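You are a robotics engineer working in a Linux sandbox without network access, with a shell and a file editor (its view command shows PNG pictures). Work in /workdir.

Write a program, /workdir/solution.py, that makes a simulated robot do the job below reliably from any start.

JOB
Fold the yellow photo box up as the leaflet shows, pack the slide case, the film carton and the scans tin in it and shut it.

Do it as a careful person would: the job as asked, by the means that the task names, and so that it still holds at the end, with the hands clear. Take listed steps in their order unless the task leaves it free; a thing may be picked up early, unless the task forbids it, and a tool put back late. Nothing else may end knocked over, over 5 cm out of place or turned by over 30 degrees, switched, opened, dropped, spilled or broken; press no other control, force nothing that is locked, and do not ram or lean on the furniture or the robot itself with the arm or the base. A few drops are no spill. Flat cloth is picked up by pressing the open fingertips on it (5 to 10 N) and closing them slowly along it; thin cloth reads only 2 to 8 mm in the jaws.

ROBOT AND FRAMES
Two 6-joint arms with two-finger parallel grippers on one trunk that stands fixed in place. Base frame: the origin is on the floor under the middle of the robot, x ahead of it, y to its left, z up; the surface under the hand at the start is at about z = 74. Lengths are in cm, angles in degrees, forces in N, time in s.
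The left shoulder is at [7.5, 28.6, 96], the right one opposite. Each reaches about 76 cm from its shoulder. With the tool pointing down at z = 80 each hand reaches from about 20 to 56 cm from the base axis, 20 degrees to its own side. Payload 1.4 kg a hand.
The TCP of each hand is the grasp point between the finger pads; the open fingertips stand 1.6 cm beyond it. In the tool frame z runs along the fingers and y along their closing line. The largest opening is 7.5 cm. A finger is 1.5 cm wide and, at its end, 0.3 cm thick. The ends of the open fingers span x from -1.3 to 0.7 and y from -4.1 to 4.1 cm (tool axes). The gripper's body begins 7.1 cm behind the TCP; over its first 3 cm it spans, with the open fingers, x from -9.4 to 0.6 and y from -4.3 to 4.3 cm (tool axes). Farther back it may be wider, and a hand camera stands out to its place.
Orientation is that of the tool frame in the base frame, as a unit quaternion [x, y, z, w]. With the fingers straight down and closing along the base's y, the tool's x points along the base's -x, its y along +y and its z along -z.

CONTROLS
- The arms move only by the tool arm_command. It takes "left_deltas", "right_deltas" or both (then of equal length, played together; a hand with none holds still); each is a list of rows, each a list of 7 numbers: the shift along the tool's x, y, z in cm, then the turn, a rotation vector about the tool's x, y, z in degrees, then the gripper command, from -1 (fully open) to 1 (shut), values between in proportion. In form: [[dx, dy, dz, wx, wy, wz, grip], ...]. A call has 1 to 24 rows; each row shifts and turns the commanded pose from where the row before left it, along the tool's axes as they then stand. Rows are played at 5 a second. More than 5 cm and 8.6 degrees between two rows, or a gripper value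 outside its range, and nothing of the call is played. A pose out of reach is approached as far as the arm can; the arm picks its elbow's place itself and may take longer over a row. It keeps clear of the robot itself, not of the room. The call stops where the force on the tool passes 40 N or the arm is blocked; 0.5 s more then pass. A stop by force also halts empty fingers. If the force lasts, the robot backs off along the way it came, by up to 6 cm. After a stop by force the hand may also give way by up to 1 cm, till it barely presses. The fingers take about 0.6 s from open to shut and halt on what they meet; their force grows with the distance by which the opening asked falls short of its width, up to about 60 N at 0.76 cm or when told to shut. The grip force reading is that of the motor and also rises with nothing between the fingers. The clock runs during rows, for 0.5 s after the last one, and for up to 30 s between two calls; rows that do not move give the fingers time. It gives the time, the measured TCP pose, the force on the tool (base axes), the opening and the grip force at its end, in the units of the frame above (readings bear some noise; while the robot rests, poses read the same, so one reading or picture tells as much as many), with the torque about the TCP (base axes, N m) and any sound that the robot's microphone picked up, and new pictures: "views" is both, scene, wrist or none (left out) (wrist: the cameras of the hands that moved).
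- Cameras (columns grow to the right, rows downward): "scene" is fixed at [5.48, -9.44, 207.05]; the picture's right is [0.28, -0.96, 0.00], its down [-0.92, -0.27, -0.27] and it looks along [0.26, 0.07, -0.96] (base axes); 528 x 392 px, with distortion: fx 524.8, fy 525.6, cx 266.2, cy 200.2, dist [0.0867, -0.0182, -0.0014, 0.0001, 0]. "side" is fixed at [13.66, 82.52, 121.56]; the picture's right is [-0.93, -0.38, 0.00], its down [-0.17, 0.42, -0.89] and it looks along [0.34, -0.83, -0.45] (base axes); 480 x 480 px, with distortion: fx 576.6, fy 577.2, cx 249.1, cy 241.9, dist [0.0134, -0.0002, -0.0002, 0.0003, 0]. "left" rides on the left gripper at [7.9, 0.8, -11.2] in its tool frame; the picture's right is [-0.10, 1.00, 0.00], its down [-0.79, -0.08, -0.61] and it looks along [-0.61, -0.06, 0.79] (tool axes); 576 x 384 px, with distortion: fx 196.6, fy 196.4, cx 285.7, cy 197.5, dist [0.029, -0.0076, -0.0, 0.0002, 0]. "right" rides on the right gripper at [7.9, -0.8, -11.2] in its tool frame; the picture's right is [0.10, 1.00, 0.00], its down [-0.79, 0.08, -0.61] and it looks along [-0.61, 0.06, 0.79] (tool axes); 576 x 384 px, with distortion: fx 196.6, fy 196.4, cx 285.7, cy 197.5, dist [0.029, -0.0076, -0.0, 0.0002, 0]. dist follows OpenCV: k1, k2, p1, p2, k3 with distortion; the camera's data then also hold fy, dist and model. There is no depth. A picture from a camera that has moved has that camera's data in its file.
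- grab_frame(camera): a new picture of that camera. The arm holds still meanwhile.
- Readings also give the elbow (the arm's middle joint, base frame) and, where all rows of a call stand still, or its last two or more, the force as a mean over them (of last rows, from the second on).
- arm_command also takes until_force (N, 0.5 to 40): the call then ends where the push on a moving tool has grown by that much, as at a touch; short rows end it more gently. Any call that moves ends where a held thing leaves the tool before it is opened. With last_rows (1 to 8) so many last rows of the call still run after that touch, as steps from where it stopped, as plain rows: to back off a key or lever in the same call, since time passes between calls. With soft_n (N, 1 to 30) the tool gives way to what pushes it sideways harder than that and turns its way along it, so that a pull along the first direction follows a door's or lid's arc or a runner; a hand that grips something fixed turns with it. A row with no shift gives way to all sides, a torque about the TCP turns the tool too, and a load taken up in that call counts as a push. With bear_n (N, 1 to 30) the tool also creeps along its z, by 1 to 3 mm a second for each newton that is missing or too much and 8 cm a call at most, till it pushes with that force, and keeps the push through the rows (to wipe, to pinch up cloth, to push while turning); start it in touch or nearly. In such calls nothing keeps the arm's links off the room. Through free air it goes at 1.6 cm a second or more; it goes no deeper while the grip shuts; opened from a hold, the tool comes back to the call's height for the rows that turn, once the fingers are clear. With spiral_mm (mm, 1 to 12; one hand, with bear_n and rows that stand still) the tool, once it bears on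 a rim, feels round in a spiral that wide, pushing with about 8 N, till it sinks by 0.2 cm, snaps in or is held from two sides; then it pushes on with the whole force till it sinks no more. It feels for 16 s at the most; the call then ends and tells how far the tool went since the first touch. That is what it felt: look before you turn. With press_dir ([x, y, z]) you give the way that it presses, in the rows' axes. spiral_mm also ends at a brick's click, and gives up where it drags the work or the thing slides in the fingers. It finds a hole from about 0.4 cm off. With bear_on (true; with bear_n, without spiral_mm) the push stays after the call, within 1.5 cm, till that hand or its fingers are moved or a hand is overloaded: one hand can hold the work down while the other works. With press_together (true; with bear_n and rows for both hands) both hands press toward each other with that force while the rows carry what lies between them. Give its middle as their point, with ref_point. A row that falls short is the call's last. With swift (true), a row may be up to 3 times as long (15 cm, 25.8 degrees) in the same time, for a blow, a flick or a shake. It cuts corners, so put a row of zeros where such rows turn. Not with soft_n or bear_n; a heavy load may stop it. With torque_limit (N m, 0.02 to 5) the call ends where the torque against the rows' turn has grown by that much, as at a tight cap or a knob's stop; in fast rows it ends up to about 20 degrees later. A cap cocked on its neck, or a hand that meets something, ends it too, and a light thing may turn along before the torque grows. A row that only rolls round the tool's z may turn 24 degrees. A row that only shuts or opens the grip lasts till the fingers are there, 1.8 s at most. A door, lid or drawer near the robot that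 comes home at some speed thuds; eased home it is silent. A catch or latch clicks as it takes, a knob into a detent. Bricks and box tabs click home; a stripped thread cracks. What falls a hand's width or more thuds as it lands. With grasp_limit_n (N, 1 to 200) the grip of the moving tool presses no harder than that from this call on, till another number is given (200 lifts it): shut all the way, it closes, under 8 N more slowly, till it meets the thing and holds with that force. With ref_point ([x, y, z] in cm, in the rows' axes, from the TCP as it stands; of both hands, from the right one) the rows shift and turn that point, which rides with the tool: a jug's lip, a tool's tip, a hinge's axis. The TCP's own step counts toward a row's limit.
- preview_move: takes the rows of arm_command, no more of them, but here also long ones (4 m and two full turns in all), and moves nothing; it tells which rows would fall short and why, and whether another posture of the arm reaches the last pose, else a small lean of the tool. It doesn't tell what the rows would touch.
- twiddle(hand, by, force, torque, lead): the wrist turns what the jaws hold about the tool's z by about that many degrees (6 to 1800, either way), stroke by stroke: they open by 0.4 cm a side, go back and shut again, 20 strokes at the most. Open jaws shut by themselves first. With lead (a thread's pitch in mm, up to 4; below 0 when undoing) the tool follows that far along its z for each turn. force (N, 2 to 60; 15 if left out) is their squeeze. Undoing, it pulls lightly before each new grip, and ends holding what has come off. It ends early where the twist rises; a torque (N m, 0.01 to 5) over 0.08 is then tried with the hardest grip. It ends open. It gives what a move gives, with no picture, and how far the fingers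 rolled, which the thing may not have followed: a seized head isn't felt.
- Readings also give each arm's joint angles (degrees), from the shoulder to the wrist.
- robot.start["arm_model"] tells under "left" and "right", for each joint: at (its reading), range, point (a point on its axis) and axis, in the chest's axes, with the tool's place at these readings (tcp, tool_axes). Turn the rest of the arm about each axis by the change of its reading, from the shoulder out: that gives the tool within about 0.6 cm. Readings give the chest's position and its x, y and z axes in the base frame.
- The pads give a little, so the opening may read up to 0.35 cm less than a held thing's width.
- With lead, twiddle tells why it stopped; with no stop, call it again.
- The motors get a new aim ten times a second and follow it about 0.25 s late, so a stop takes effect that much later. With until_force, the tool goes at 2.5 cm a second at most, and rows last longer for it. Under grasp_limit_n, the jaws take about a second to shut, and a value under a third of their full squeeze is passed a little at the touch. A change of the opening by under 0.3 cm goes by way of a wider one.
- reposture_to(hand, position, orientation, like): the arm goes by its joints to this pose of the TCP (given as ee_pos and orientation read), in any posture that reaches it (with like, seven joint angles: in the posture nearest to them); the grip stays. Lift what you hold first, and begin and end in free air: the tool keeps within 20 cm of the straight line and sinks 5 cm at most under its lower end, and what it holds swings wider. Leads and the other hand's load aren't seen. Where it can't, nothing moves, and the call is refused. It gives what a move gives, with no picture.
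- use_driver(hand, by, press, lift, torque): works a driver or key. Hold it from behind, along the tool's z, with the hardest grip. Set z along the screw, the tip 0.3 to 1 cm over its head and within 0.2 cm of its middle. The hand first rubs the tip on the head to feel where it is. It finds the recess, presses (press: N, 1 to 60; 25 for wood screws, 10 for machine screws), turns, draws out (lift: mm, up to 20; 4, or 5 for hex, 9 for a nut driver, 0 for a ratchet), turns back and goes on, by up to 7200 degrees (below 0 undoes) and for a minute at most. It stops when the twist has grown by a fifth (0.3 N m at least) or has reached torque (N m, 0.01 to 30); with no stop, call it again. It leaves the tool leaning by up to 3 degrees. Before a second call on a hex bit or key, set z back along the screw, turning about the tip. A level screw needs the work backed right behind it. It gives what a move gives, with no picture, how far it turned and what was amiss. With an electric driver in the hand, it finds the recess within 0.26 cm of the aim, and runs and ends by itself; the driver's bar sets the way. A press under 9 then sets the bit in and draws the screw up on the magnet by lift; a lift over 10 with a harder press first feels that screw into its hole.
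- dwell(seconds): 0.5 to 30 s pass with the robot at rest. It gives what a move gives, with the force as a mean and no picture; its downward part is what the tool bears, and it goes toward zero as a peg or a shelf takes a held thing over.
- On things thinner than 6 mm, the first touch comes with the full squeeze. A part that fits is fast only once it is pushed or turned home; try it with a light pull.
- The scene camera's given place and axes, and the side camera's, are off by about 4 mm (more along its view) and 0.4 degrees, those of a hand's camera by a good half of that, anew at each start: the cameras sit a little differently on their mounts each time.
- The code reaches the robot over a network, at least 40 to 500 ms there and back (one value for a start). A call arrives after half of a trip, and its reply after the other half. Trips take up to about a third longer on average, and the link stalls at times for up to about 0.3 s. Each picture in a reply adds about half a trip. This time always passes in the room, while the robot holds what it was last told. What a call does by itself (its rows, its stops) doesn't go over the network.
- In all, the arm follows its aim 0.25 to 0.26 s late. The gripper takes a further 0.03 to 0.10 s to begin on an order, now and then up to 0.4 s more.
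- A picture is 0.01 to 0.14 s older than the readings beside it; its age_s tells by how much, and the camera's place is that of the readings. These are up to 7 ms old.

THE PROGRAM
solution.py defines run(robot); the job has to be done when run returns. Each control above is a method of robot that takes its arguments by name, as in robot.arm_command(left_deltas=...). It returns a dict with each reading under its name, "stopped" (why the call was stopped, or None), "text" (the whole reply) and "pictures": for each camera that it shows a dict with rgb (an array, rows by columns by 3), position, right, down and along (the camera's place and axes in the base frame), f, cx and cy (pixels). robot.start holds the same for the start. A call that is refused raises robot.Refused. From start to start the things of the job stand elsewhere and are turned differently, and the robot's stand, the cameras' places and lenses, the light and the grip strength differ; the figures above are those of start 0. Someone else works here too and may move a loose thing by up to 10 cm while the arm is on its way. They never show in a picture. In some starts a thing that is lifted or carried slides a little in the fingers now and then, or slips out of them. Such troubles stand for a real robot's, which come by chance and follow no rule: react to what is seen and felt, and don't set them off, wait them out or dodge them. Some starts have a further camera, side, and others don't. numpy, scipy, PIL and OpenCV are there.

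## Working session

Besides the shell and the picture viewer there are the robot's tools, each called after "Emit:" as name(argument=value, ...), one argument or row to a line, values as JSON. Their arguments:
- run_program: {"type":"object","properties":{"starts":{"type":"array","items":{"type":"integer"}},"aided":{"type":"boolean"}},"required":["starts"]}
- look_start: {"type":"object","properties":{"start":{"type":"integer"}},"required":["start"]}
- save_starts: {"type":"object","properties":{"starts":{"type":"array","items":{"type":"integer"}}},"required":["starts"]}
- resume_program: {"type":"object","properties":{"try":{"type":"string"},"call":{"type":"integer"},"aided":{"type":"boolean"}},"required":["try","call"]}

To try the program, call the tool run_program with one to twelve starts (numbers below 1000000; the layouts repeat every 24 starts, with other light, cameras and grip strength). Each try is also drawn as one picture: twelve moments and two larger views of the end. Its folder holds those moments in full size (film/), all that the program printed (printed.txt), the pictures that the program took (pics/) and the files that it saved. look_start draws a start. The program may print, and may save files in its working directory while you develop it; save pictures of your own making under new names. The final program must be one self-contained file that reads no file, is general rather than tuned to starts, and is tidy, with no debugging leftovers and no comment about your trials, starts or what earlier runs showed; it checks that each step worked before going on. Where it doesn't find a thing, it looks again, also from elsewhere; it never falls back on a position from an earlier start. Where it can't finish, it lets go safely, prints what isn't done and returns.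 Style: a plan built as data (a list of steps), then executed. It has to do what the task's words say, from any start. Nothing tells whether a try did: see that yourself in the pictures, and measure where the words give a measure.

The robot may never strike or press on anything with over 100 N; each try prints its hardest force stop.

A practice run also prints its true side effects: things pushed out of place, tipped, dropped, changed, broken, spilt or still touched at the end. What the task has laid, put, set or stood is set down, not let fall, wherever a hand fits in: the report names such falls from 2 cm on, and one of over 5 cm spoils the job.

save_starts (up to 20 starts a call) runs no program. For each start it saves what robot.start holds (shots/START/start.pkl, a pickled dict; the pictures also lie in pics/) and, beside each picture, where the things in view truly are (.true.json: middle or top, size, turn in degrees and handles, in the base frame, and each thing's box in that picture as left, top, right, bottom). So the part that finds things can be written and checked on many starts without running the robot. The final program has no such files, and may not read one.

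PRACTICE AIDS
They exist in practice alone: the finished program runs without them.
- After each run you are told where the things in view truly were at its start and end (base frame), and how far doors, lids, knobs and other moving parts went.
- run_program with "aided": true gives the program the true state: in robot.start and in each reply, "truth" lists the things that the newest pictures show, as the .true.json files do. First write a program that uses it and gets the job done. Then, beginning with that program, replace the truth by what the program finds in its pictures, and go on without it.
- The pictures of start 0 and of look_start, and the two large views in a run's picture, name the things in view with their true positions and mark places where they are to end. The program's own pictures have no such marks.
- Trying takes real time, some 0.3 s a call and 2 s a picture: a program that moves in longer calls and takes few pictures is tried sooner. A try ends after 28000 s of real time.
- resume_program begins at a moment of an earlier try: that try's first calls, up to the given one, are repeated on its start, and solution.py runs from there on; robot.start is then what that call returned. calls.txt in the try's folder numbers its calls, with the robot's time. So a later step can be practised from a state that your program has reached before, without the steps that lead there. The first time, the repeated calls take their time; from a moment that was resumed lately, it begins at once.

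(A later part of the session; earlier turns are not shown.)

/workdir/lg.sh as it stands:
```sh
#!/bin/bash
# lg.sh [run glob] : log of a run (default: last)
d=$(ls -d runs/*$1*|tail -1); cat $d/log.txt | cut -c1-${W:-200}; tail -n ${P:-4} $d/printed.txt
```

Emit:
resume_program(
  try="034_start21",
  call=98,
  aided=true,
)

```text
start 21: the program ran to its end; ended at 564 s after 185 calls; force stops 3, the hardest at 46 N; side effects: lab box inner is still touched; lab box right front ear is still touched; picture: runs/035_start21/film.png
truly, at the start (base frame, cm): yellow photo box middle [35.6, 9.2, 74.1], turned 19.0 degrees; slide case middle [28.1, -32.3, 75.1], turned -27.0 degrees; yellow photo box inside top [35.5, 9.4, 74.3], turned 19.0 degrees; film carton middle [49.0, -25.3, 75.9], turned -38.0 degrees; scans tin middle [33.6, -20.2, 74.9], turned 90.0 degrees; yellow photo box left side middle [24.9, 5.6, 74.1], turned to -0.0 degrees (shut 90.0, open 0.0); yellow photo box left front ear middle [28.2, -4.1, 74.1], turned to -0.0 degrees (shut 90.0, open 0.0); yellow photo box front wall middle [38.9, -0.5, 74.1], turned to -0.0 degrees (shut 90.0, open 0.0); yellow photo box left back ear middle [21.6, 15.3, 74.1], turned to 0.0 degrees (shut 90.0, open 0.0); yellow photo box wall top middle [39.9, -3.3, 74.1], turned to -0.0 degrees (shut 90.0, open 0.0); yellow photo box inner wall middle [40.9, -6.1, 74.1], turned to -0.0 degrees (shut 90.0, open 0.0); yellow photo box back wall middle [32.2, 19.0, 74.1], turned to -0.0 degrees (shut 90.0, open 0.0); yellow photo box right side middle [46.3, 12.9, 74.1], turned to -0.0 degrees (shut 90.0, open 0.0); yellow photo box right front ear middle [49.6, 3.2, 74.1], turned to -0.0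 degrees (shut 90.0, open 0.0); yellow photo box left lid wing middle [19.3, 25.3, 74.1], turned to 0.0 degrees (shut 90.0, open 0.0); yellow photo box lid middle [29.1, 28.3, 74.1], turned to 0.0 degrees (shut 90.0, open 0.0)
truly, at the end (base frame, cm): yellow photo box middle [28.2, 4.6, 74.4], turned 63.0 degrees; slide case middle [28.1, -32.3, 75.1], turned -27.0 degrees; yellow photo box inside top [28.1, 4.7, 74.5], turned 63.0 degrees; film carton middle [49.0, -25.3, 75.9], turned -38.0 degrees; scans tin middle [33.6, -20.2, 74.9], turned 90.0 degrees; yellow photo box front wall middle [37.4, -0.1, 74.1], turned to 1.6 degrees (shut 90.0, open 0.0); yellow photo box inner wall middle [38.0, -0.3, 74.4], turned to 154.1 degrees (shut 90.0, open 0.0); yellow photo box right front ear middle [37.1, 6.8, 77.0], turned to 99.6 degrees (shut 90.0, open 0.0); yellow photo box wall top middle [40.1, -1.4, 74.3], turned to 25.8 degrees (shut 90.0, open 0.0); yellow photo box left front ear middle [32.1, -4.6, 77.4], turned to 85.7 degrees (shut 90.0, open 0.0); yellow photo box right side middle [32.3, 12.5, 77.0], turned to 85.6 degrees (shut 90.0, open 0.0); yellow photo box left side middle [24.1, -3.7, 76.9], turned to 75.5 degrees (shut 90.0, open 0.0); yellow photo box right back ear middle [24.0, 13.5, 77.4], turned to 78.6 degrees (shut 90.0, open 0.0); yellow photo box left back ear middle [18.8, 2.1, 77.9], turned to 88.1 degrees (shut 90.0, open 0.0); yellow photo box back wall middle [19.0, 9.3, 74.6], turned to -0.9 degrees (shut 90.0, open 0.0); yellow photo box right lid wing middle [13.3, 20.9, 75.6], turned to 102.5 degrees (shut 90.0, open 0.0)
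truly, parts that move: yellow photo box left side turns from 90 (shut) to 0 (open) degrees: -0 at the start, -0 to 138.2 on the way, 75.5 at the end; yellow photo box left front ear turns from 90 (shut) to 0 (open) degrees: -0 at the start, -7.3 to 170.1 on the way, 85.7 at the end; yellow photo box front wall turns from 90 (shut) to 0 (open) degrees: -0 at the start, -0.2 to 91.1 on the way, 1.6 at the end; yellow photo box left back ear turns from 90 (shut) to 0 (open) degrees: 0 at the start, -7.3 to 171.1 on the way, 88.1 at the end; yellow photo box wall top turns from 90 (shut) to 0 (open) degrees: -0 at the start, -0.6 to 28.6 on the way, 25.8 at the end; yellow photo box inner wall turns from 90 (shut) to 0 (open) degrees: -0 at the start, -0 to 154.1 on the way, 154.1 at the end; yellow photo box back wall turns from 90 (shut) to 0 (open) degrees: -0 at the start, -11.5 to 0.5 on the way, -0.9 at the end; yellow photo box right side turns from 90 (shut) to 0 (open) degrees: -0 at the start, -0 to 142.9 on the way, 85.6 at the end
```

Emit:
resume_program(
  try="034_start69",
  call=104,
  aided=true,
)

```text
start 69: the program ran to its end; ended at 584 s after 185 calls; force stops 4, the hardest at 48 N; side effects: none; picture: runs/036_start69/film.png
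truly, at the start (base frame, cm): yellow photo box middle [35.6, 9.2, 74.1], turned 19.0 degrees; slide case middle [28.1, -32.3, 75.1], turned -27.0 degrees; yellow photo box inside top [35.5, 9.4, 74.3], turned 19.0 degrees; film carton middle [49.0, -25.3, 75.9], turned -38.0 degrees; scans tin middle [33.6, -20.2, 74.9], turned 90.0 degrees; yellow photo box left side middle [24.9, 5.6, 74.1], turned to -0.0 degrees (shut 90.0, open 0.0); yellow photo box left front ear middle [28.2, -4.1, 74.1], turned to -0.0 degrees (shut 90.0, open 0.0); yellow photo box front wall middle [38.9, -0.5, 74.1], turned to -0.0 degrees (shut 90.0, open 0.0); yellow photo box wall top middle [39.9, -3.3, 74.1], turned to -0.0 degrees (shut 90.0, open 0.0); yellow photo box left back ear middle [21.6, 15.3, 74.1], turned to 0.0 degrees (shut 90.0, open 0.0); yellow photo box inner wall middle [40.9, -6.1, 74.1], turned to -0.0 degrees (shut 90.0, open 0.0); yellow photo box back wall middle [32.2, 19.0, 74.1], turned to -0.0 degrees (shut 90.0, open 0.0); yellow photo box right side middle [46.3, 12.9, 74.1], turned to -0.0 degrees (shut 90.0, open 0.0); yellow photo box right front ear middle [49.6, 3.2, 74.1], turned to -0.0 degrees (shut 90.0, open 0.0); yellow photo box left lid wing middle [19.3, 25.3, 74.1], turned to 0.0 degrees (shut 90.0, open 0.0); yellow photo box right back ear middle [43.0, 22.6, 74.1], turned to 0.0 degrees (shut 90.0, open 0.0)
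truly, at the end (base frame, cm): yellow photo box middle [39.2, 0.9, 74.1], turned 8.0 degrees; slide case middle [28.1, -32.3, 75.1], turned -27.0 degrees; yellow photo box inside top [39.2, 1.1, 74.3], turned 8.0 degrees; film carton middle [49.0, -25.3, 75.9], turned -38.0 degrees; scans tin middle [33.6, -20.2, 74.9], turned 90.0 degrees; yellow photo box lid flap middle [35.7, 26.0, 82.8], turned to 92.6 degrees (shut 90.0, open 0.0); yellow photo box left back ear middle [32.1, 7.5, 77.2], turned to 86.7 degrees (shut 90.0, open 0.0); yellow photo box back wall middle [37.8, 11.0, 75.1], turned to 20.4 degrees (shut 90.0, open 0.0); yellow photo box left side middle [30.2, -0.3, 76.8], turned to 80.6 degrees (shut 90.0, open 0.0); yellow photo box right back ear middle [44.4, 9.5, 77.3], turned to 81.3 degrees (shut 90.0, open 0.0); yellow photo box lid middle [36.5, 20.1, 78.4], turned to -1.1 degrees (shut 90.0, open 0.0); yellow photo box left lid wing middle [28.4, 18.6, 80.4], turned to 88.4 degrees (shut 90.0, open 0.0); yellow photo box right lid wing middle [44.6, 20.9, 80.4], turned to 94.8 degrees (shut 90.0, open 0.0); yellow photo box right side middle [48.3, 2.2, 76.8], turned to 80.0 degrees (shut 90.0, open 0.0); yellow photo box left front ear middle [34.1, -7.3, 77.2], turned to 88.1 degrees (shut 90.0, open 0.0); yellow photo box inner wall middle [40.8, -9.9, 81.5], turned to 21.8 degrees (shut 90.0, open 0.0)
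truly, parts that move: yellow photo box left side turns from 90 (shut) to 0 (open) degrees: -0 at the start, -0 to 136.9 on the way, 80.6 at the end; yellow photo box left front ear turns from 90 (shut) to 0 (open) degrees: -0 at the start, -4.9 to 172 on the way, 88.1 at the end; yellow photo box front wall turns from 90 (shut) to 0 (open) degrees: -0 at the start, -0.2 to 95.1 on the way, 49.7 at the end; yellow photo box wall top turns from 90 (shut) to 0 (open) degrees: -0 at the start, -0.7 to 49.8 on the way, 25.8 at the end; yellow photo box left back ear turns from 90 (shut) to 0 (open) degrees: 0 at the start, -4.9 to 172 on the way, 86.7 at the end; yellow photo box inner wall turns from 90 (shut) to 0 (open) degrees: -0 at the start, -0.1 to 47 on the way, 21.8 at the end; yellow photo box back wall turns from 90 (shut) to 0 (open) degrees: -0 at the start, -0.5 to 58.3 on the way, 20.4 at the end; yellow photo box right side turns from 90 (shut) to 0 (open) degrees: -0 at the start, -0 to 142.4 on the way, 80 at the end
```

```bash
cd /workdir; ls -ld --time-style=full-iso runs/03[5-9]*; cat > lf.sh <<'EOF'
#!/bin/bash
./lg.sh $1 | grep -v -E "^[0-9]+ [lr] .*(g[0-9.]+|N) $" | grep -v -E '^ +(File|~|\^|log\(|try:|raise|self\.|B=s)'
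EOF
chmod +x lf.sh; ./lf.sh 035
```

```text
drwxr-xr-x 4 agent agent 4096 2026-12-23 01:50:14.812016162 +0000 runs/035_start21
drwxr-xr-x 4 agent agent 4096 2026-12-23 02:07:00.843970982 +0000 runs/036_start69
== tuck left back ear t= 193.7
100 r [-13.39 -48.10 21.64] F[-0.3 -0.1 0.0] g0.0 LS=80 RS=85 LFE=-1 RFE=1 LBE=-1 RBE=1 WT=1 IW=21 B=38.1,5.8,0
102 r [-0.53 -5.16 0.88] F[-2.9 -1.2 16.0] g0.0 B=38.1,5.9,0
106 look left moved [0.2 0.2 -0.4] play [-0.1 -0.0 0.0 -0.0 0.1 -0.1] 164 LS:80>77(80) 
  plan 0.7/1.3s left [ 0. 14.  0. 15.] [-0.7 -5.4 0.9]
108 l a2.6 I[-4.8 3.2] O[-0.5 2.5] r-6 F[0.7 -2.7 -0.8] g4.5 LS=69 RFE=0 LBE=171
109 l a7.8 I[-7.2 8.3] O[-2.9 7.6] r-6 F[-0.7 -0.3 -1.7] g4.5 LBE=88
110 look left moved [0.2 0.1 -0.4] play [-0.0 -0.0 0.0 -0.0 -0.1 -0.0] 114 LS:72>72(69) LBE:85>87(88) 
== tuck right back ear t= 219.7
113 look left moved [-0.0 -0.1 -0.2] play [0.0 0.1 -0.0 0.0 -0.0 -0.0] 134 
  plan 1.7/0.0s left [  0. -14.   0. 225.] [-0.7 -5.3 0.9]
115 l a-7.3 I[-4.4 2.1] O[-1.2 2.4] r-7 F[-0.9 -5.5 1.1] g4.5 RS=57 RBE=155
116 l a-11.9 I[-7.0 7.0] O[-3.8 7.4] r-6 F[-0.3 0.1 -1.1] g4.5 RS=69 RBE=80
117 look left moved [-0.0 0.1 0.4] play [0.0 -0.0 -0.1 0.0 -0.0 -0.0] 199 RBE:85>88(80) 
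== tuck left front ear t= 231.5
127 look right moved [0.3 0.1 0.4] play [-0.0 -0.0 -0.0 0.0 -0.1 -0.1] 182 LFE:-1>2(-1) 
  plan 0.9/1.7s right [  0. -14.   0. 150.] [4.0 2.0 0.4]
129 r a-1.5 I[-3.8 3.3] O[0.0 2.3] r-6 F[1.2 -3.1 -1.1] g4.5 LS=70 LFE=170
130 r a-6.5 I[-5.3 9.0] O[-1.5 8.1] r-6 F[1.5 -1.8 -1.7] g4.5 LFE=87
131 look right moved [-0.1 0.0 -0.0] play [0.0 0.0 -0.1 0.0 0.1 -0.0] 124 LFE:85>88(87) 
132 r a-1.0 I[-1.1 9.0] O[3.1 8.0] r-4 F[0.2 -0.3 -2.3] g5.0 LS=81
== tuck right front ear t= 262.0
141 look right moved [-0.1 -0.0 -0.2] play [0.0 0.0 -0.0 0.1 0.0 -0.0] 112 LFE:87>93(87) RS:69>72(69) 
  plan inf/0.0s 2.2/0.4s right [  0.  14.   0. -15.] [-0.7 10.2 0.5]
143 r a5.4 I[-4.6 2.7] O[-0.3 2.4] r-7 F[3.2 -6.1 1.8] g4.5 RS=60 RFE=172
144 r a10.1 I[-5.6 8.2] O[-1.3 8.0] r-6 F[0.4 -0.1 -1.0] g4.5 RS=69 RFE=90
145 look right moved [0.1 -0.1 -0.4] play [-0.0 0.0 0.0 0.1 -0.0 0.0] 163 RS:72>73(69) RFE:85>99(90) 
146 r a4.7 I[-3.0 8.0] O[1.8 8.0] r-4 F[-1.1 0.3 -1.6] g5.0 RS=86 RFE=88
== roll_front t= 286.7
154 r a0.1 I[12.7 5.9] O[12.7 5.9] r-42 F[-0.2 -0.3 0.3] g0.0 35N B=38.1,5.8,0
155 look right moved [-0.1 0.1 0.2] play [0.0 -0.1 -0.0 0.1 -0.0 -0.2] 187 
  plan 2.3/0.6s right [ -1.5   9.    0.  180. ] [-5.0 2.2 0.4]
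158 r a0.1 I[9.7 1.2] O[9.7 1.2] r-40 F[1.2 9.3 1.1] g0.0 36N WT=2 IW=25
159 r a0.0 I[8.1 3.0] O[8.1 3.0] r-40 F[-0.0 3.6 -1.9] g0.0 36N FW=5 WT=8 IW=39 B=38.2,5.8,0
160 r a0.0 I[6.2 5.3] O[6.2 5.3] r-34 F[-0.1 3.0 -1.9] g0.0 36N FW=20 WT=12 IW=45
161 r a0.0 I[3.6 6.9] O[3.6 6.9] r-29 F[-0.3 3.8 0.8] g0.0 36N FW=39 WT=14 IW=54
162 r a0.1 I[0.5 8.1] O[4.6 6.2] r-25 F[3.3 2.8 4.3] g4.5 FW=71 WT=10 IW=43
163 r a-0.0 I[-2.2 7.8] O[2.1 6.3] r-19 F[2.9 2.2 2.7] g4.5 LFE=90 RFE=90 FW=90 IW=44
164 r a0.0 I[-3.2 6.2] O[1.3 5.4] r-10 F[1.1 5.0 5.0] g4.5 RS=85 LFE=94 RFE=101 FW=91 WT=26 IW=64
165 r a0.0 I[-3.4 5.0] O[0.4 4.7] r-5 F[1.2 3.7 13.2] g3.9 LFE=93 RFE=99 WT=25 IW=86
166 r a0.1 I[-3.0 4.4] O[-0.0 4.3] r-2 F[0.4 2.8 22.9] g2.9 8N LS=82 LFE=92 RFE=94 WT=21 IW=100
167 r a0.4 I[-2.3 3.4] O[0.3 3.3] r-2 F[0.2 1.7 34.9] g2.6 25N LS=83 LFE=90 RFE=90 FW=89 WT=22 IW=109
168 r a0.3 I[-2.0 3.1] O[0.3 3.0] r-1 F[-0.4 2.4 29.7] g2.2 25N LS=85 WT=29 IW=115
169 r a-0.2 I[-3.5 1.7] O[0.5 1.6] r-2 F[0.5 -0.1 3.3] g4.0 RS=86 WT=25 IW=117
170 r a0.0 I[-2.0 7.9] O[1.9 7.9] r0 F[0.6 0.4 -1.1] g3.9 LS=81 LFE=87 RFE=89 FW=55 WT=12 IW=69 B=38.7,4.7,0
== fold left wing 86 1.5 t= 323.0
173 l a0.1 I[-0.7 7.1] O[5.8 6.7] r-4 F[0.6 0.1 0.2] g6.5 FW=54 LW=1
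174 look left moved [0.5 -0.8 0.4] play [-0.0 0.1 -0.0 0.1 0.0 -0.0] 208 
  plan 3.4/0.0s left [-1.5 18.   0.   0. ] None
176 l a0.1 I[-0.3 0.3] O[6.2 0.2] r-1 F[10.6 -2.1 30.5] g6.5 IW=68
177 l a0.1 I[-0.2 0.6] O[5.8 0.4] r-2 F[4.9 -1.8 9.2] g6.0 !stopped in row 3 (left hand): the force on the tool passed its limit at 40 N (the readings are from after the stop); the commanded pose is n
178 l a0.0 I[0.2 2.4] O[7.7 2.5] r1 F[-0.2 -1.9 -1.3] g7.5 B=38.5,4.7,1
179 look left moved [-0.1 0.1 1.5] play [0.0 -0.0 -0.0 0.0 -0.0 -0.0] 149 LW:16>-0(1) 
181 l a0.1 I[-0.5 0.7] O[6.1 0.4] r-2 F[2.3 -2.1 2.9] g6.6 !stopped in row 5 (left hand): the force on the tool passed its limit at 45 N (the readings are from after the stop); the commanded pose is n
182 l a0.4 I[0.6 0.5] O[4.7 0.3] r-2 F[0.4 3.9 15.6] g4.1 8N FW=53 B=38.4,4.9,2
183 l a1.0 I[1.0 0.5] O[2.7 1.4] r26 F[-3.0 -1.0 11.1] g1.9 RS=85 FW=50 IW=65 LW=0 B=38.2,5.3,2
184 l a0.1 I[1.5 2.6] O[8.9 2.8] r1 F[-0.0 -1.4 -1.1] g7.5 B=38.1,5.4,2
185 look left moved [-0.2 0.7 0.9] play [0.0 -0.0 0.0 -0.0 -0.0 -0.0] 127 FW:54>54(50) IW:68>68(65) LW:16>-0(0) 
188 l a0.3 I[0.7 0.2] O[5.2 0.1] r-1 F[7.8 2.6 27.4] g4.5 16N B=38.0,5.4,3
189 l a0.4 I[0.5 0.5] O[4.2 2.4] r27 F[2.6 -1.5 22.0] g4.2 10N LW=30
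190 l a0.1 I[1.0 2.6] O[8.4 2.7] r1 F[0.2 -1.0 0.3] g7.5 LW=10 B=37.9,5.5,3
191 look left moved [-0.2 0.1 0.5] play [0.0 -0.0 0.0 -0.0 -0.0 0.0] 133 LW:15>9(10) 
193 l a0.3 I[-1.0 0.3] O[6.2 0.2] r-1 F[10.0 4.1 26.9] g7.2 B=37.9,5.4,3
195 l a0.5 I[-0.6 0.5] O[2.5 3.7] r45 F[-1.7 2.1 16.0] g4.5 LW=63
196 l a0.0 I[-0.1 2.5] O[7.4 2.6] r1 F[-0.7 -0.3 -2.0] g7.5 LW=29
197 look left moved [0.0 -0.0 -0.2] play [-0.0 0.0 0.0 -0.0 0.1 0.0] 144 LW:35>30(29) 
200 l a0.3 I[-1.8 0.4] O[4.3 0.6] r2 F[6.6 1.2 25.9] g6.0 12N LW=30
201 l a0.4 I[-1.1 0.8] O[-0.8 1.0] r46 F[-1.2 0.1 15.7] g0.4 7N LW=140
202 l a0.2 I[-0.5 2.5] O[6.9 2.6] r1 F[-0.2 -1.8 -1.0] g7.5 LW=68
203 look left moved [-0.1 0.0 0.3] play [0.0 -0.0 -0.0 0.0 0.1 0.0] 134 LW:70>71(68) 
205 l a0.3 I[-2.8 0.4] O[3.7 0.6] r2 F[9.0 4.6 27.3] g6.4 B=37.9,5.3,3
206 l a0.2 I[-2.6 0.5] O[0.6 0.6] r1 F[4.6 1.1 16.0] g3.2 LW=85
207 l a0.4 I[-2.8 0.4] O[-2.1 1.0] r44 F[1.4 -6.0 23.8] g1.0 23N LW=155
209 l a0.2 I[-2.3 2.5] O[5.2 2.6] r1 F[-0.0 -0.7 -1.4] g7.5 LW=92
210 look left moved [-0.0 -0.1 0.4] play [0.0 0.0 -0.0 -0.0 -0.0 -0.0] 189 LW:70>84(92) 
== fold right wing 86 1.5 t= 410.1
213 l a0.1 I[-0.7 7.4] O[5.8 7.0] r-4 F[-0.3 -3.2 -0.5] g6.5 RBE=79 RW=1
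214 look left moved [0.1 -0.1 0.0] play [-0.0 0.1 0.0 0.0 0.1 -0.1] 146 
  plan 0.0/0.1s left [  0.   0.   0. 180.] None
217 l a-0.1 I[0.1 0.3] O[4.6 0.1] r-3 F[-1.4 -2.8 16.2] g4.5 13N RW=0 B=37.9,5.4,3
218 l a-0.3 I[-0.1 0.3] O[2.6 1.6] r26 F[1.3 -2.0 20.5] g3.0 RW=9 B=37.8,5.4,3
219 l a0.1 I[-0.0 2.6] O[7.4 2.6] r0 F[-0.4 -3.9 1.8] g7.5 B=37.9,5.4,3
220 look left moved [-0.0 -0.2 -0.1] play [0.0 0.0 -0.0 -0.0 0.0 -0.0] 94 RW:15>6(9) 
224 l a-0.3 I[-1.5 -0.1] O[1.7 3.0] r43 F[0.5 5.0 18.0] g4.4 6N RW=58 B=37.8,5.3,4
225 l a-0.1 I[-1.6 2.5] O[5.9 2.5] r0 F[-0.6 -3.2 0.1] g7.5 RW=25 B=37.6,5.3,4
226 look left moved [-0.2 -0.0 1.4] play [0.0 -0.0 0.0 -0.1 -0.0 -0.0] 100 RW:33>26(25) 
229 l a-0.1 I[-2.4 0.3] O[4.3 0.4] r0 F[0.1 0.3 22.2] g6.7 7N RW=26
230 l a-0.1 I[-1.7 1.1] O[0.5 3.3] r44 F[-1.1 0.3 3.6] g3.2 6N !stopped in row 12 (left hand): the force on the tool passed its limit at 46 N (the readings are from after the stop); the commanded pose
231 l a0.1 I[-3.2 1.4] O[4.3 0.8] r-5 F[-0.7 -4.0 0.7] g7.5 FW=50 RW=40 B=37.0,5.1,6
232 look left moved [-0.6 -0.1 1.8] play [0.0 0.0 0.1 -0.1 -0.1 0.0] 105 RW:70>41(40) 
233 l a0.3 I[-3.4 0.5] O[4.1 0.3] r-2 F[0.0 5.2 7.1] g7.5 B=36.9,5.0,7
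235 l a0.3 I[-3.8 -0.2] O[1.3 -0.5] r-3 F[-2.6 0.5 36.5] g5.1 RW=63 B=37.0,5.0,7
236 l a0.2 I[-4.1 0.4] O[-3.4 1.0] r43 F[-0.5 0.9 10.9] g1.0 12N IW=65 RW=160 B=36.8,5.1,7
237 l a0.0 I[-5.5 1.8] O[2.0 1.2] r-5 F[-0.1 -2.9 1.5] g7.5 IW=66 RW=84
238 look left moved [-0.4 -0.1 0.1] play [0.0 0.0 0.0 -0.1 -0.0 0.0] 123 RW:70>87(84) 
240 l a0.1 I[-4.4 0.0] O[0.5 -0.3] r-4 F[-4.7 -2.8 28.0] g4.9 IW=65
241 l a0.0 I[-4.5 -0.2] O[-0.2 -0.4] r-3 F[-3.3 6.4 35.2] g4.4 10N RW=98 B=36.9,5.1,6
242 l a0.0 I[-4.8 0.3] O[-4.3 0.7] r43 F[-0.2 5.8 10.9] g0.6 FLAP=1 RW=171 B=36.8,5.1,7
244 l a0.0 I[-6.2 1.7] O[1.3 1.1] r-5 F[0.1 -1.8 1.7] g7.5 IW=66 RW=103 B=36.7,5.0,7
245 look left moved [-0.3 0.5 1.5] play [0.0 -0.0 0.0 0.0 -0.0 -0.0] 175 RW:84>102(103) 
== fold flap 86 1.5 t= 485.1
248 l a-0.2 I[-0.8 7.2] O[5.7 6.8] r-4 F[-2.3 0.1 0.1] g6.5 LS=80
249 look left moved [0.2 -0.5 -1.1] play [-0.3 0.2 0.1 -0.1 0.1 0.4] 320 LW:92>88(92) RS:85>87(85) 
  plan 0.9/0.0s left [  0. -18.   0.   0.] None
251 l a-0.6 I[-0.8 0.3] O[5.8 -0.0] r-3 F[-3.5 -4.7 29.8] g6.5 IW=65
252 l a-0.6 I[-0.1 0.3] O[5.0 0.1] r-2 F[-1.7 2.2 27.4] g5.1 10N B=36.7,5.5,7
253 l a-0.5 I[0.4 0.5] O[4.0 2.4] r28 F[0.0 3.4 13.7] g4.1 14N FLAP=33 B=36.7,5.4,7
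254 l a-0.2 I[0.5 2.5] O[8.0 2.6] r0 F[1.0 -0.2 -0.7] g7.5 FLAP=11
255 look left moved [0.0 0.0 -0.8] play [-0.0 -0.0 -0.0 -0.0 -0.0 0.0] 236 FLAP:15>10(11) 
258 l a-0.5 I[-1.4 0.3] O[4.9 0.1] r-1 F[-3.9 3.2 21.8] g6.3 7N FW=49 IW=64 B=36.6,5.8,7
259 l a-0.7 I[-0.9 0.3] O[2.1 3.4] r45 F[2.4 7.2 13.7] g4.4 4N LFE=86 IW=65 FLAP=66 B=36.7,5.2,7
260 l a0.1 I[-0.9 2.5] O[6.6 2.6] r0 F[1.8 -0.1 -1.2] g7.5 RFE=88 FW=52 IW=66 FLAP=33 B=36.8,4.7,7
261 look left moved [0.2 -0.6 0.5] play [-0.0 0.0 0.0 0.0 0.0 -0.0] 242 FLAP:35>33(33) 
264 l a-0.5 I[-2.6 0.3] O[3.9 0.4] r0 F[-2.2 3.0 17.6] g6.5 7N FLAP=37 B=36.8,4.8,7
265 l a-0.6 I[-2.8 0.2] O[-2.0 1.0] r43 F[1.9 -3.1 26.6] g1.1 FW=51 FLAP=156
266 l a-0.0 I[-2.7 2.5] O[4.8 2.5] r0 F[2.2 -0.3 -1.2] g7.5 FW=52 FLAP=78
267 look left moved [-0.1 0.4 -0.0] play [0.0 -0.0 -0.1 0.0 -0.1 0.0] 281 FLAP:70>119(78) 
270 l a-0.5 I[-3.0 0.2] O[0.1 0.2] r0 F[-3.0 1.0 18.1] g3.2 10N FW=51 FLAP=93 B=36.8,4.9,7
271 l a-0.7 I[-3.5 0.2] O[-2.7 0.8] r43 F[3.8 -2.3 26.0] g1.0 27N FLAP=159
273 l a-0.1 I[-3.3 2.6] O[4.2 2.6] r0 F[1.3 -0.9 -0.7] g7.5 FLAP=95
274 look left moved [0.0 -0.1 0.1] play [-0.0 0.0 -0.0 0.0 -0.0 -0.0] 327 FLAP:78>98(95) 
== raise_back t= 548.2
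276 r [2.00 -7.65 7.98] F[1.9 1.5 1.1] g0.2 19N LBE=87 FW=31 WT=7 IW=54 B=37.9,10.3,0
279 r [-0.20 -2.36 1.00] F[-3.0 -2.2 2.9] g0.0 44N !stopped in row 4 (right hand): the held thing left the tool; the commanded pose is now the measured one LS=76 RS=86 RFE=98 LBE=88 FW=2 WT=24 IW=154 
280 r [-0.29 -2.41 0.65] F[0.1 -0.9 18.3] g0.0 44N RFE=100 WT=26
  plan 0.2/0.4s left [0. 0. 0. 0.] [3.7 10.1 0.7]
~~~^^^^^^^^^^^^^^^^^^^^^^^^^^^^^^^^^^^^^^^^^^^^^^^^^^^^^^^^^^^^^^^^^^^^^^^^^^^^^^^^^^^^^^^^^^^^^^^^^^^^
<run_path>.Failed: the box is not where it was
```

```bash
cd /workdir && ./lg.sh 036 | awk '/== roll_front/{f=1} /== fold left wing/{f=0} /== raise_back/{f=1} f' | grep -v -E '^ +(File|~|\^|log\(|try:|raise|self\.|B=s)'; ls runs/036*/state* runs/035*/state*; ls runs/035*/film
```

```text
== roll_front t= 300.6
153 l [0.35 9.96 8.92] F[-0.2 0.3 -2.4] g0.0 41N 
155 l [-0.08 10.17 8.97] F[1.3 0.5 -0.8] g0.0 41N 
157 l [-5.03 2.35 0.56] F[-0.6 3.7 12.9] g0.0 41N 
158 l [-5.04 2.33 0.54] F[-0.8 4.5 15.5] g0.0 41N 
160 r a0.1 I[12.7 5.9] O[12.7 5.9] r-41 F[1.5 0.3 0.9] g0.0 41N B=37.7,4.9,-1
161 look right moved [0.0 0.0 0.2] play [-0.0 -0.0 0.0 0.1 0.0 -0.1] 207 
  plan 2.3/1.1s right [ -1.5   9.    0.  180. ] [-5.0 2.3 0.5]
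162 r a0.1 I[12.6 0.7] O[12.6 0.7] r-42 F[1.5 0.7 1.2] g0.0 41N 
163 r a-0.0 I[10.7 0.9] O[10.7 0.9] r-42 F[-1.1 0.4 -1.2] g0.0 41N 
164 r a0.0 I[9.4 1.4] O[9.4 1.4] r-41 F[-2.3 4.1 -0.5] g0.0 41N WT=5 IW=29
165 r a-0.0 I[7.9 3.2] O[7.9 3.2] r-41 F[-1.5 3.7 -1.2] g0.0 41N FW=7 WT=10 IW=38
166 r a-0.0 I[6.1 5.2] O[6.1 5.2] r-34 F[-0.1 3.4 -1.4] g0.0 42N FW=23 WT=12 IW=41
167 r a0.0 I[3.5 7.0] O[3.5 7.0] r-29 F[-1.2 2.6 -0.3] g0.0 42N RS=83 RFE=82 FW=54 WT=8 IW=32
168 r a-0.1 I[0.5 8.1] O[4.6 6.2] r-24 F[2.6 3.6 2.1] g4.5 RS=82 RFE=88 FW=80 WT=7 IW=29
169 r a-0.0 I[-1.6 7.6] O[2.6 6.2] r-17 F[2.3 5.5 4.2] g4.5 LFE=106 RFE=107 FW=92 WT=12 IW=38
170 r a-0.0 I[-2.7 6.4] O[1.7 5.7] r-9 F[1.3 6.0 9.6] g4.5 LS=79 RS=81 LFE=122 RFE=132 FW=95 WT=38 IW=45
171 r a0.2 I[-2.6 5.6] O[1.3 5.4] r-3 F[-0.9 6.8 28.7] g3.9 LS=80 RS=80 LFE=123 RFE=130 WT=42 IW=42
172 r a-0.0 I[-2.7 6.2] O[0.1 6.1] r-2 F[-1.6 1.4 15.0] g2.7 !stopped in row 2 (right hand): the force on the tool passed its limit at 40 N (the readings are from after the stop); the commanded pose i
173 r a-0.0 I[-2.6 6.2] O[-0.6 6.1] r-4 F[1.2 2.7 13.4] g2.0 !stopped in row 5 (right hand): the force on the tool passed its limit at 48 N (the readings are from after the stop); the commanded pose i
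174 r a-0.0 I[-1.6 6.2] O[-1.6 6.2] r-4 F[-3.1 0.0 17.4] g0.1 WT=49 IW=33
175 r a-0.1 I[-4.3 6.3] O[-0.4 5.9] r-5 F[1.4 0.8 11.9] g4.0 LS=81 RS=81 LFE=115 RFE=114 FW=93 WT=48 IW=38
176 r a-0.2 I[-2.7 7.2] O[1.2 7.2] r-1 F[-1.5 -1.7 1.7] g4.0 LFE=91 RFE=87 FW=79 WT=49 IW=41
177 l [-4.53 1.96 9.51] F[-0.0 0.2 -1.8] g0.0 41N LFE=90 FW=78
== raise_back t= 532.4
265 r [1.27 -7.37 7.53] F[-3.3 -2.1 2.1] g0.0 45N RFE=86 FW=74 WT=40 IW=33
268 r [-0.36 0.53 0.69] F[-2.3 -1.6 9.5] g0.0 45N FW=53 WT=26 IW=22 B=37.1,6.3,5
269 r [-0.40 0.50 0.57] F[-0.7 -0.1 20.1] g0.0 45N 
271 l a0.1 I[17.0 7.6] O[20.5 7.6] r0 F[-0.8 0.2 -0.4] g3.5 
272 look left moved [-0.0 0.5 0.3] play [0.2 -0.5 0.2 -0.6 -0.1 -0.3] 285 FW:82>82(53) WT:44>44(26) IW:36>36(22) 
  plan 0.7/0.3s left [0. 0. 0. 0.] [-0.4 -0.0 0.6]
273 l a-0.1 I[17.6 2.4] O[21.0 2.4] r0 F[0.3 0.8 1.3] g3.5 
274 l a0.2 I[19.9 2.2] O[20.2 2.2] r2 F[-0.0 2.5 2.8] g0.2 15N FLAP=93
275 l a0.1 I[14.8 14.1] O[15.0 14.3] r28 F[-1.0 2.8 0.9] g0.3 12N LID=15 FLAP=77
276 l a0.1 I[17.8 10.3] O[18.0 10.3] r14 F[2.4 0.8 0.6] g0.3 12N LID=8 FLAP=79
277 l a-0.1 I[15.2 13.5] O[18.8 13.8] r5 F[0.3 -0.6 -2.2] g3.5 RBE=80 BW=4 FLAP=89
278 look left moved [-0.0 0.3 -0.0] play [0.1 -0.5 0.0 -0.7 -0.1 -0.1] 294 BW:14>2(4) LID:-0>-1(8) FLAP:97>96(89) 
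281 l a-0.2 I[21.2 4.2] O[21.2 4.2] r-41 F[-1.0 -0.5 -0.1] g0.0 9N LID=-2 FLAP=97 B=37.2,6.3,5
282 look left moved [0.0 0.0 0.1] play [0.1 -0.0 -0.1 0.3 -0.2 -0.2] 294 LID:8>8(-2) FLAP:89>89(97) 
  plan 0.0/0.1s left [0. 0. 0. 0.] [-0.4 -0.3 0.6]
283 l a-0.4 I[20.3 0.5] O[20.3 0.5] r-43 F[-1.5 -0.4 3.8] g0.0 !stopped in row 6 (left hand): the force on the tool passed its limit at 40 N (the readings are from after the stop); the commanded pose 
284 l a-0.1 I[14.3 9.7] O[14.3 9.7] r-40 F[0.5 2.8 -1.6] g0.0 RFE=85 LBE=87 FW=50 BW=24 LID=10 B=37.3,3.3,4
285 l a-0.9 I[4.0 16.4] O[4.0 16.4] r-10 F[-2.7 12.4 0.1] g0.0 !left hand out of reach, approached as far as the arm can: row 11 (row 11: the arm would meet the other arm; short by 0.5 cm and 1.0 degr
286 l a-0.9 I[4.0 16.4] O[4.0 16.4] r-10 F[-1.6 12.3 0.1] g0.0 !the right forearm leant on something, up to 9 N B=38.4,2.1,10,t1
287 l a-0.2 I[11.9 14.4] O[11.9 14.4] r-42 F[-2.6 -1.7 0.5] g0.0 !the right forearm leant on something, up to 9 N RBE=81 BW=20 LID=-1 FLAP=93 B=39.2,0.9,8
288 look left moved [0.2 -0.0 0.3] play [-0.1 0.1 -0.1 0.3 0.2 -0.9] 200 FW:53>53(50) BW:55>37(20) FLAP:97>97(93) 
289 r [-0.19 -0.01 9.20] F[0.4 0.4 -1.6] g0.0 45N 
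== shut t= 583.5
  plan inf/0.2s None None None
Traceback (most recent call last):
<run_path>.Failed: out of reach

runs/035_start21/state_110_tuck_left_back_ear.pkl
runs/035_start21/state_117_tuck_right_back_ear.pkl
runs/035_start21/state_132_tuck_left_front_ear.pkl
runs/035_start21/state_146_tuck_right_front_ear.pkl
runs/035_start21/state_171_roll_front.pkl
runs/035_start21/state_211_fold_left_wing_86_1.5.pkl
runs/035_start21/state_246_fold_right_wing_86_1.5.pkl
runs/035_start21/state_275_fold_flap_86_1.5.pkl
runs/036_start69/state_116_tuck_left_back_ear.pkl
runs/036_start69/state_123_tuck_right_back_ear.pkl
runs/036_start69/state_138_tuck_left_front_ear.pkl
runs/036_start69/state_152_tuck_right_front_ear.pkl
runs/036_start69/state_177_roll_front.pkl
runs/036_start69/state_206_fold_left_wing_86_1.5.pkl
runs/036_start69/state_235_fold_right_wing_86_1.5.pkl
runs/036_start69/state_264_fold_flap_86_1.5.pkl
runs/036_start69/state_289_raise_back.pkl
00_0s.png
01_23s.png
02_49s.png
03_81s.png
04_103s.png
05_134s.png
06_185s.png
07_231s.png
08_288s.png
09_357s.png
10_451s.png
11_564s.png
```

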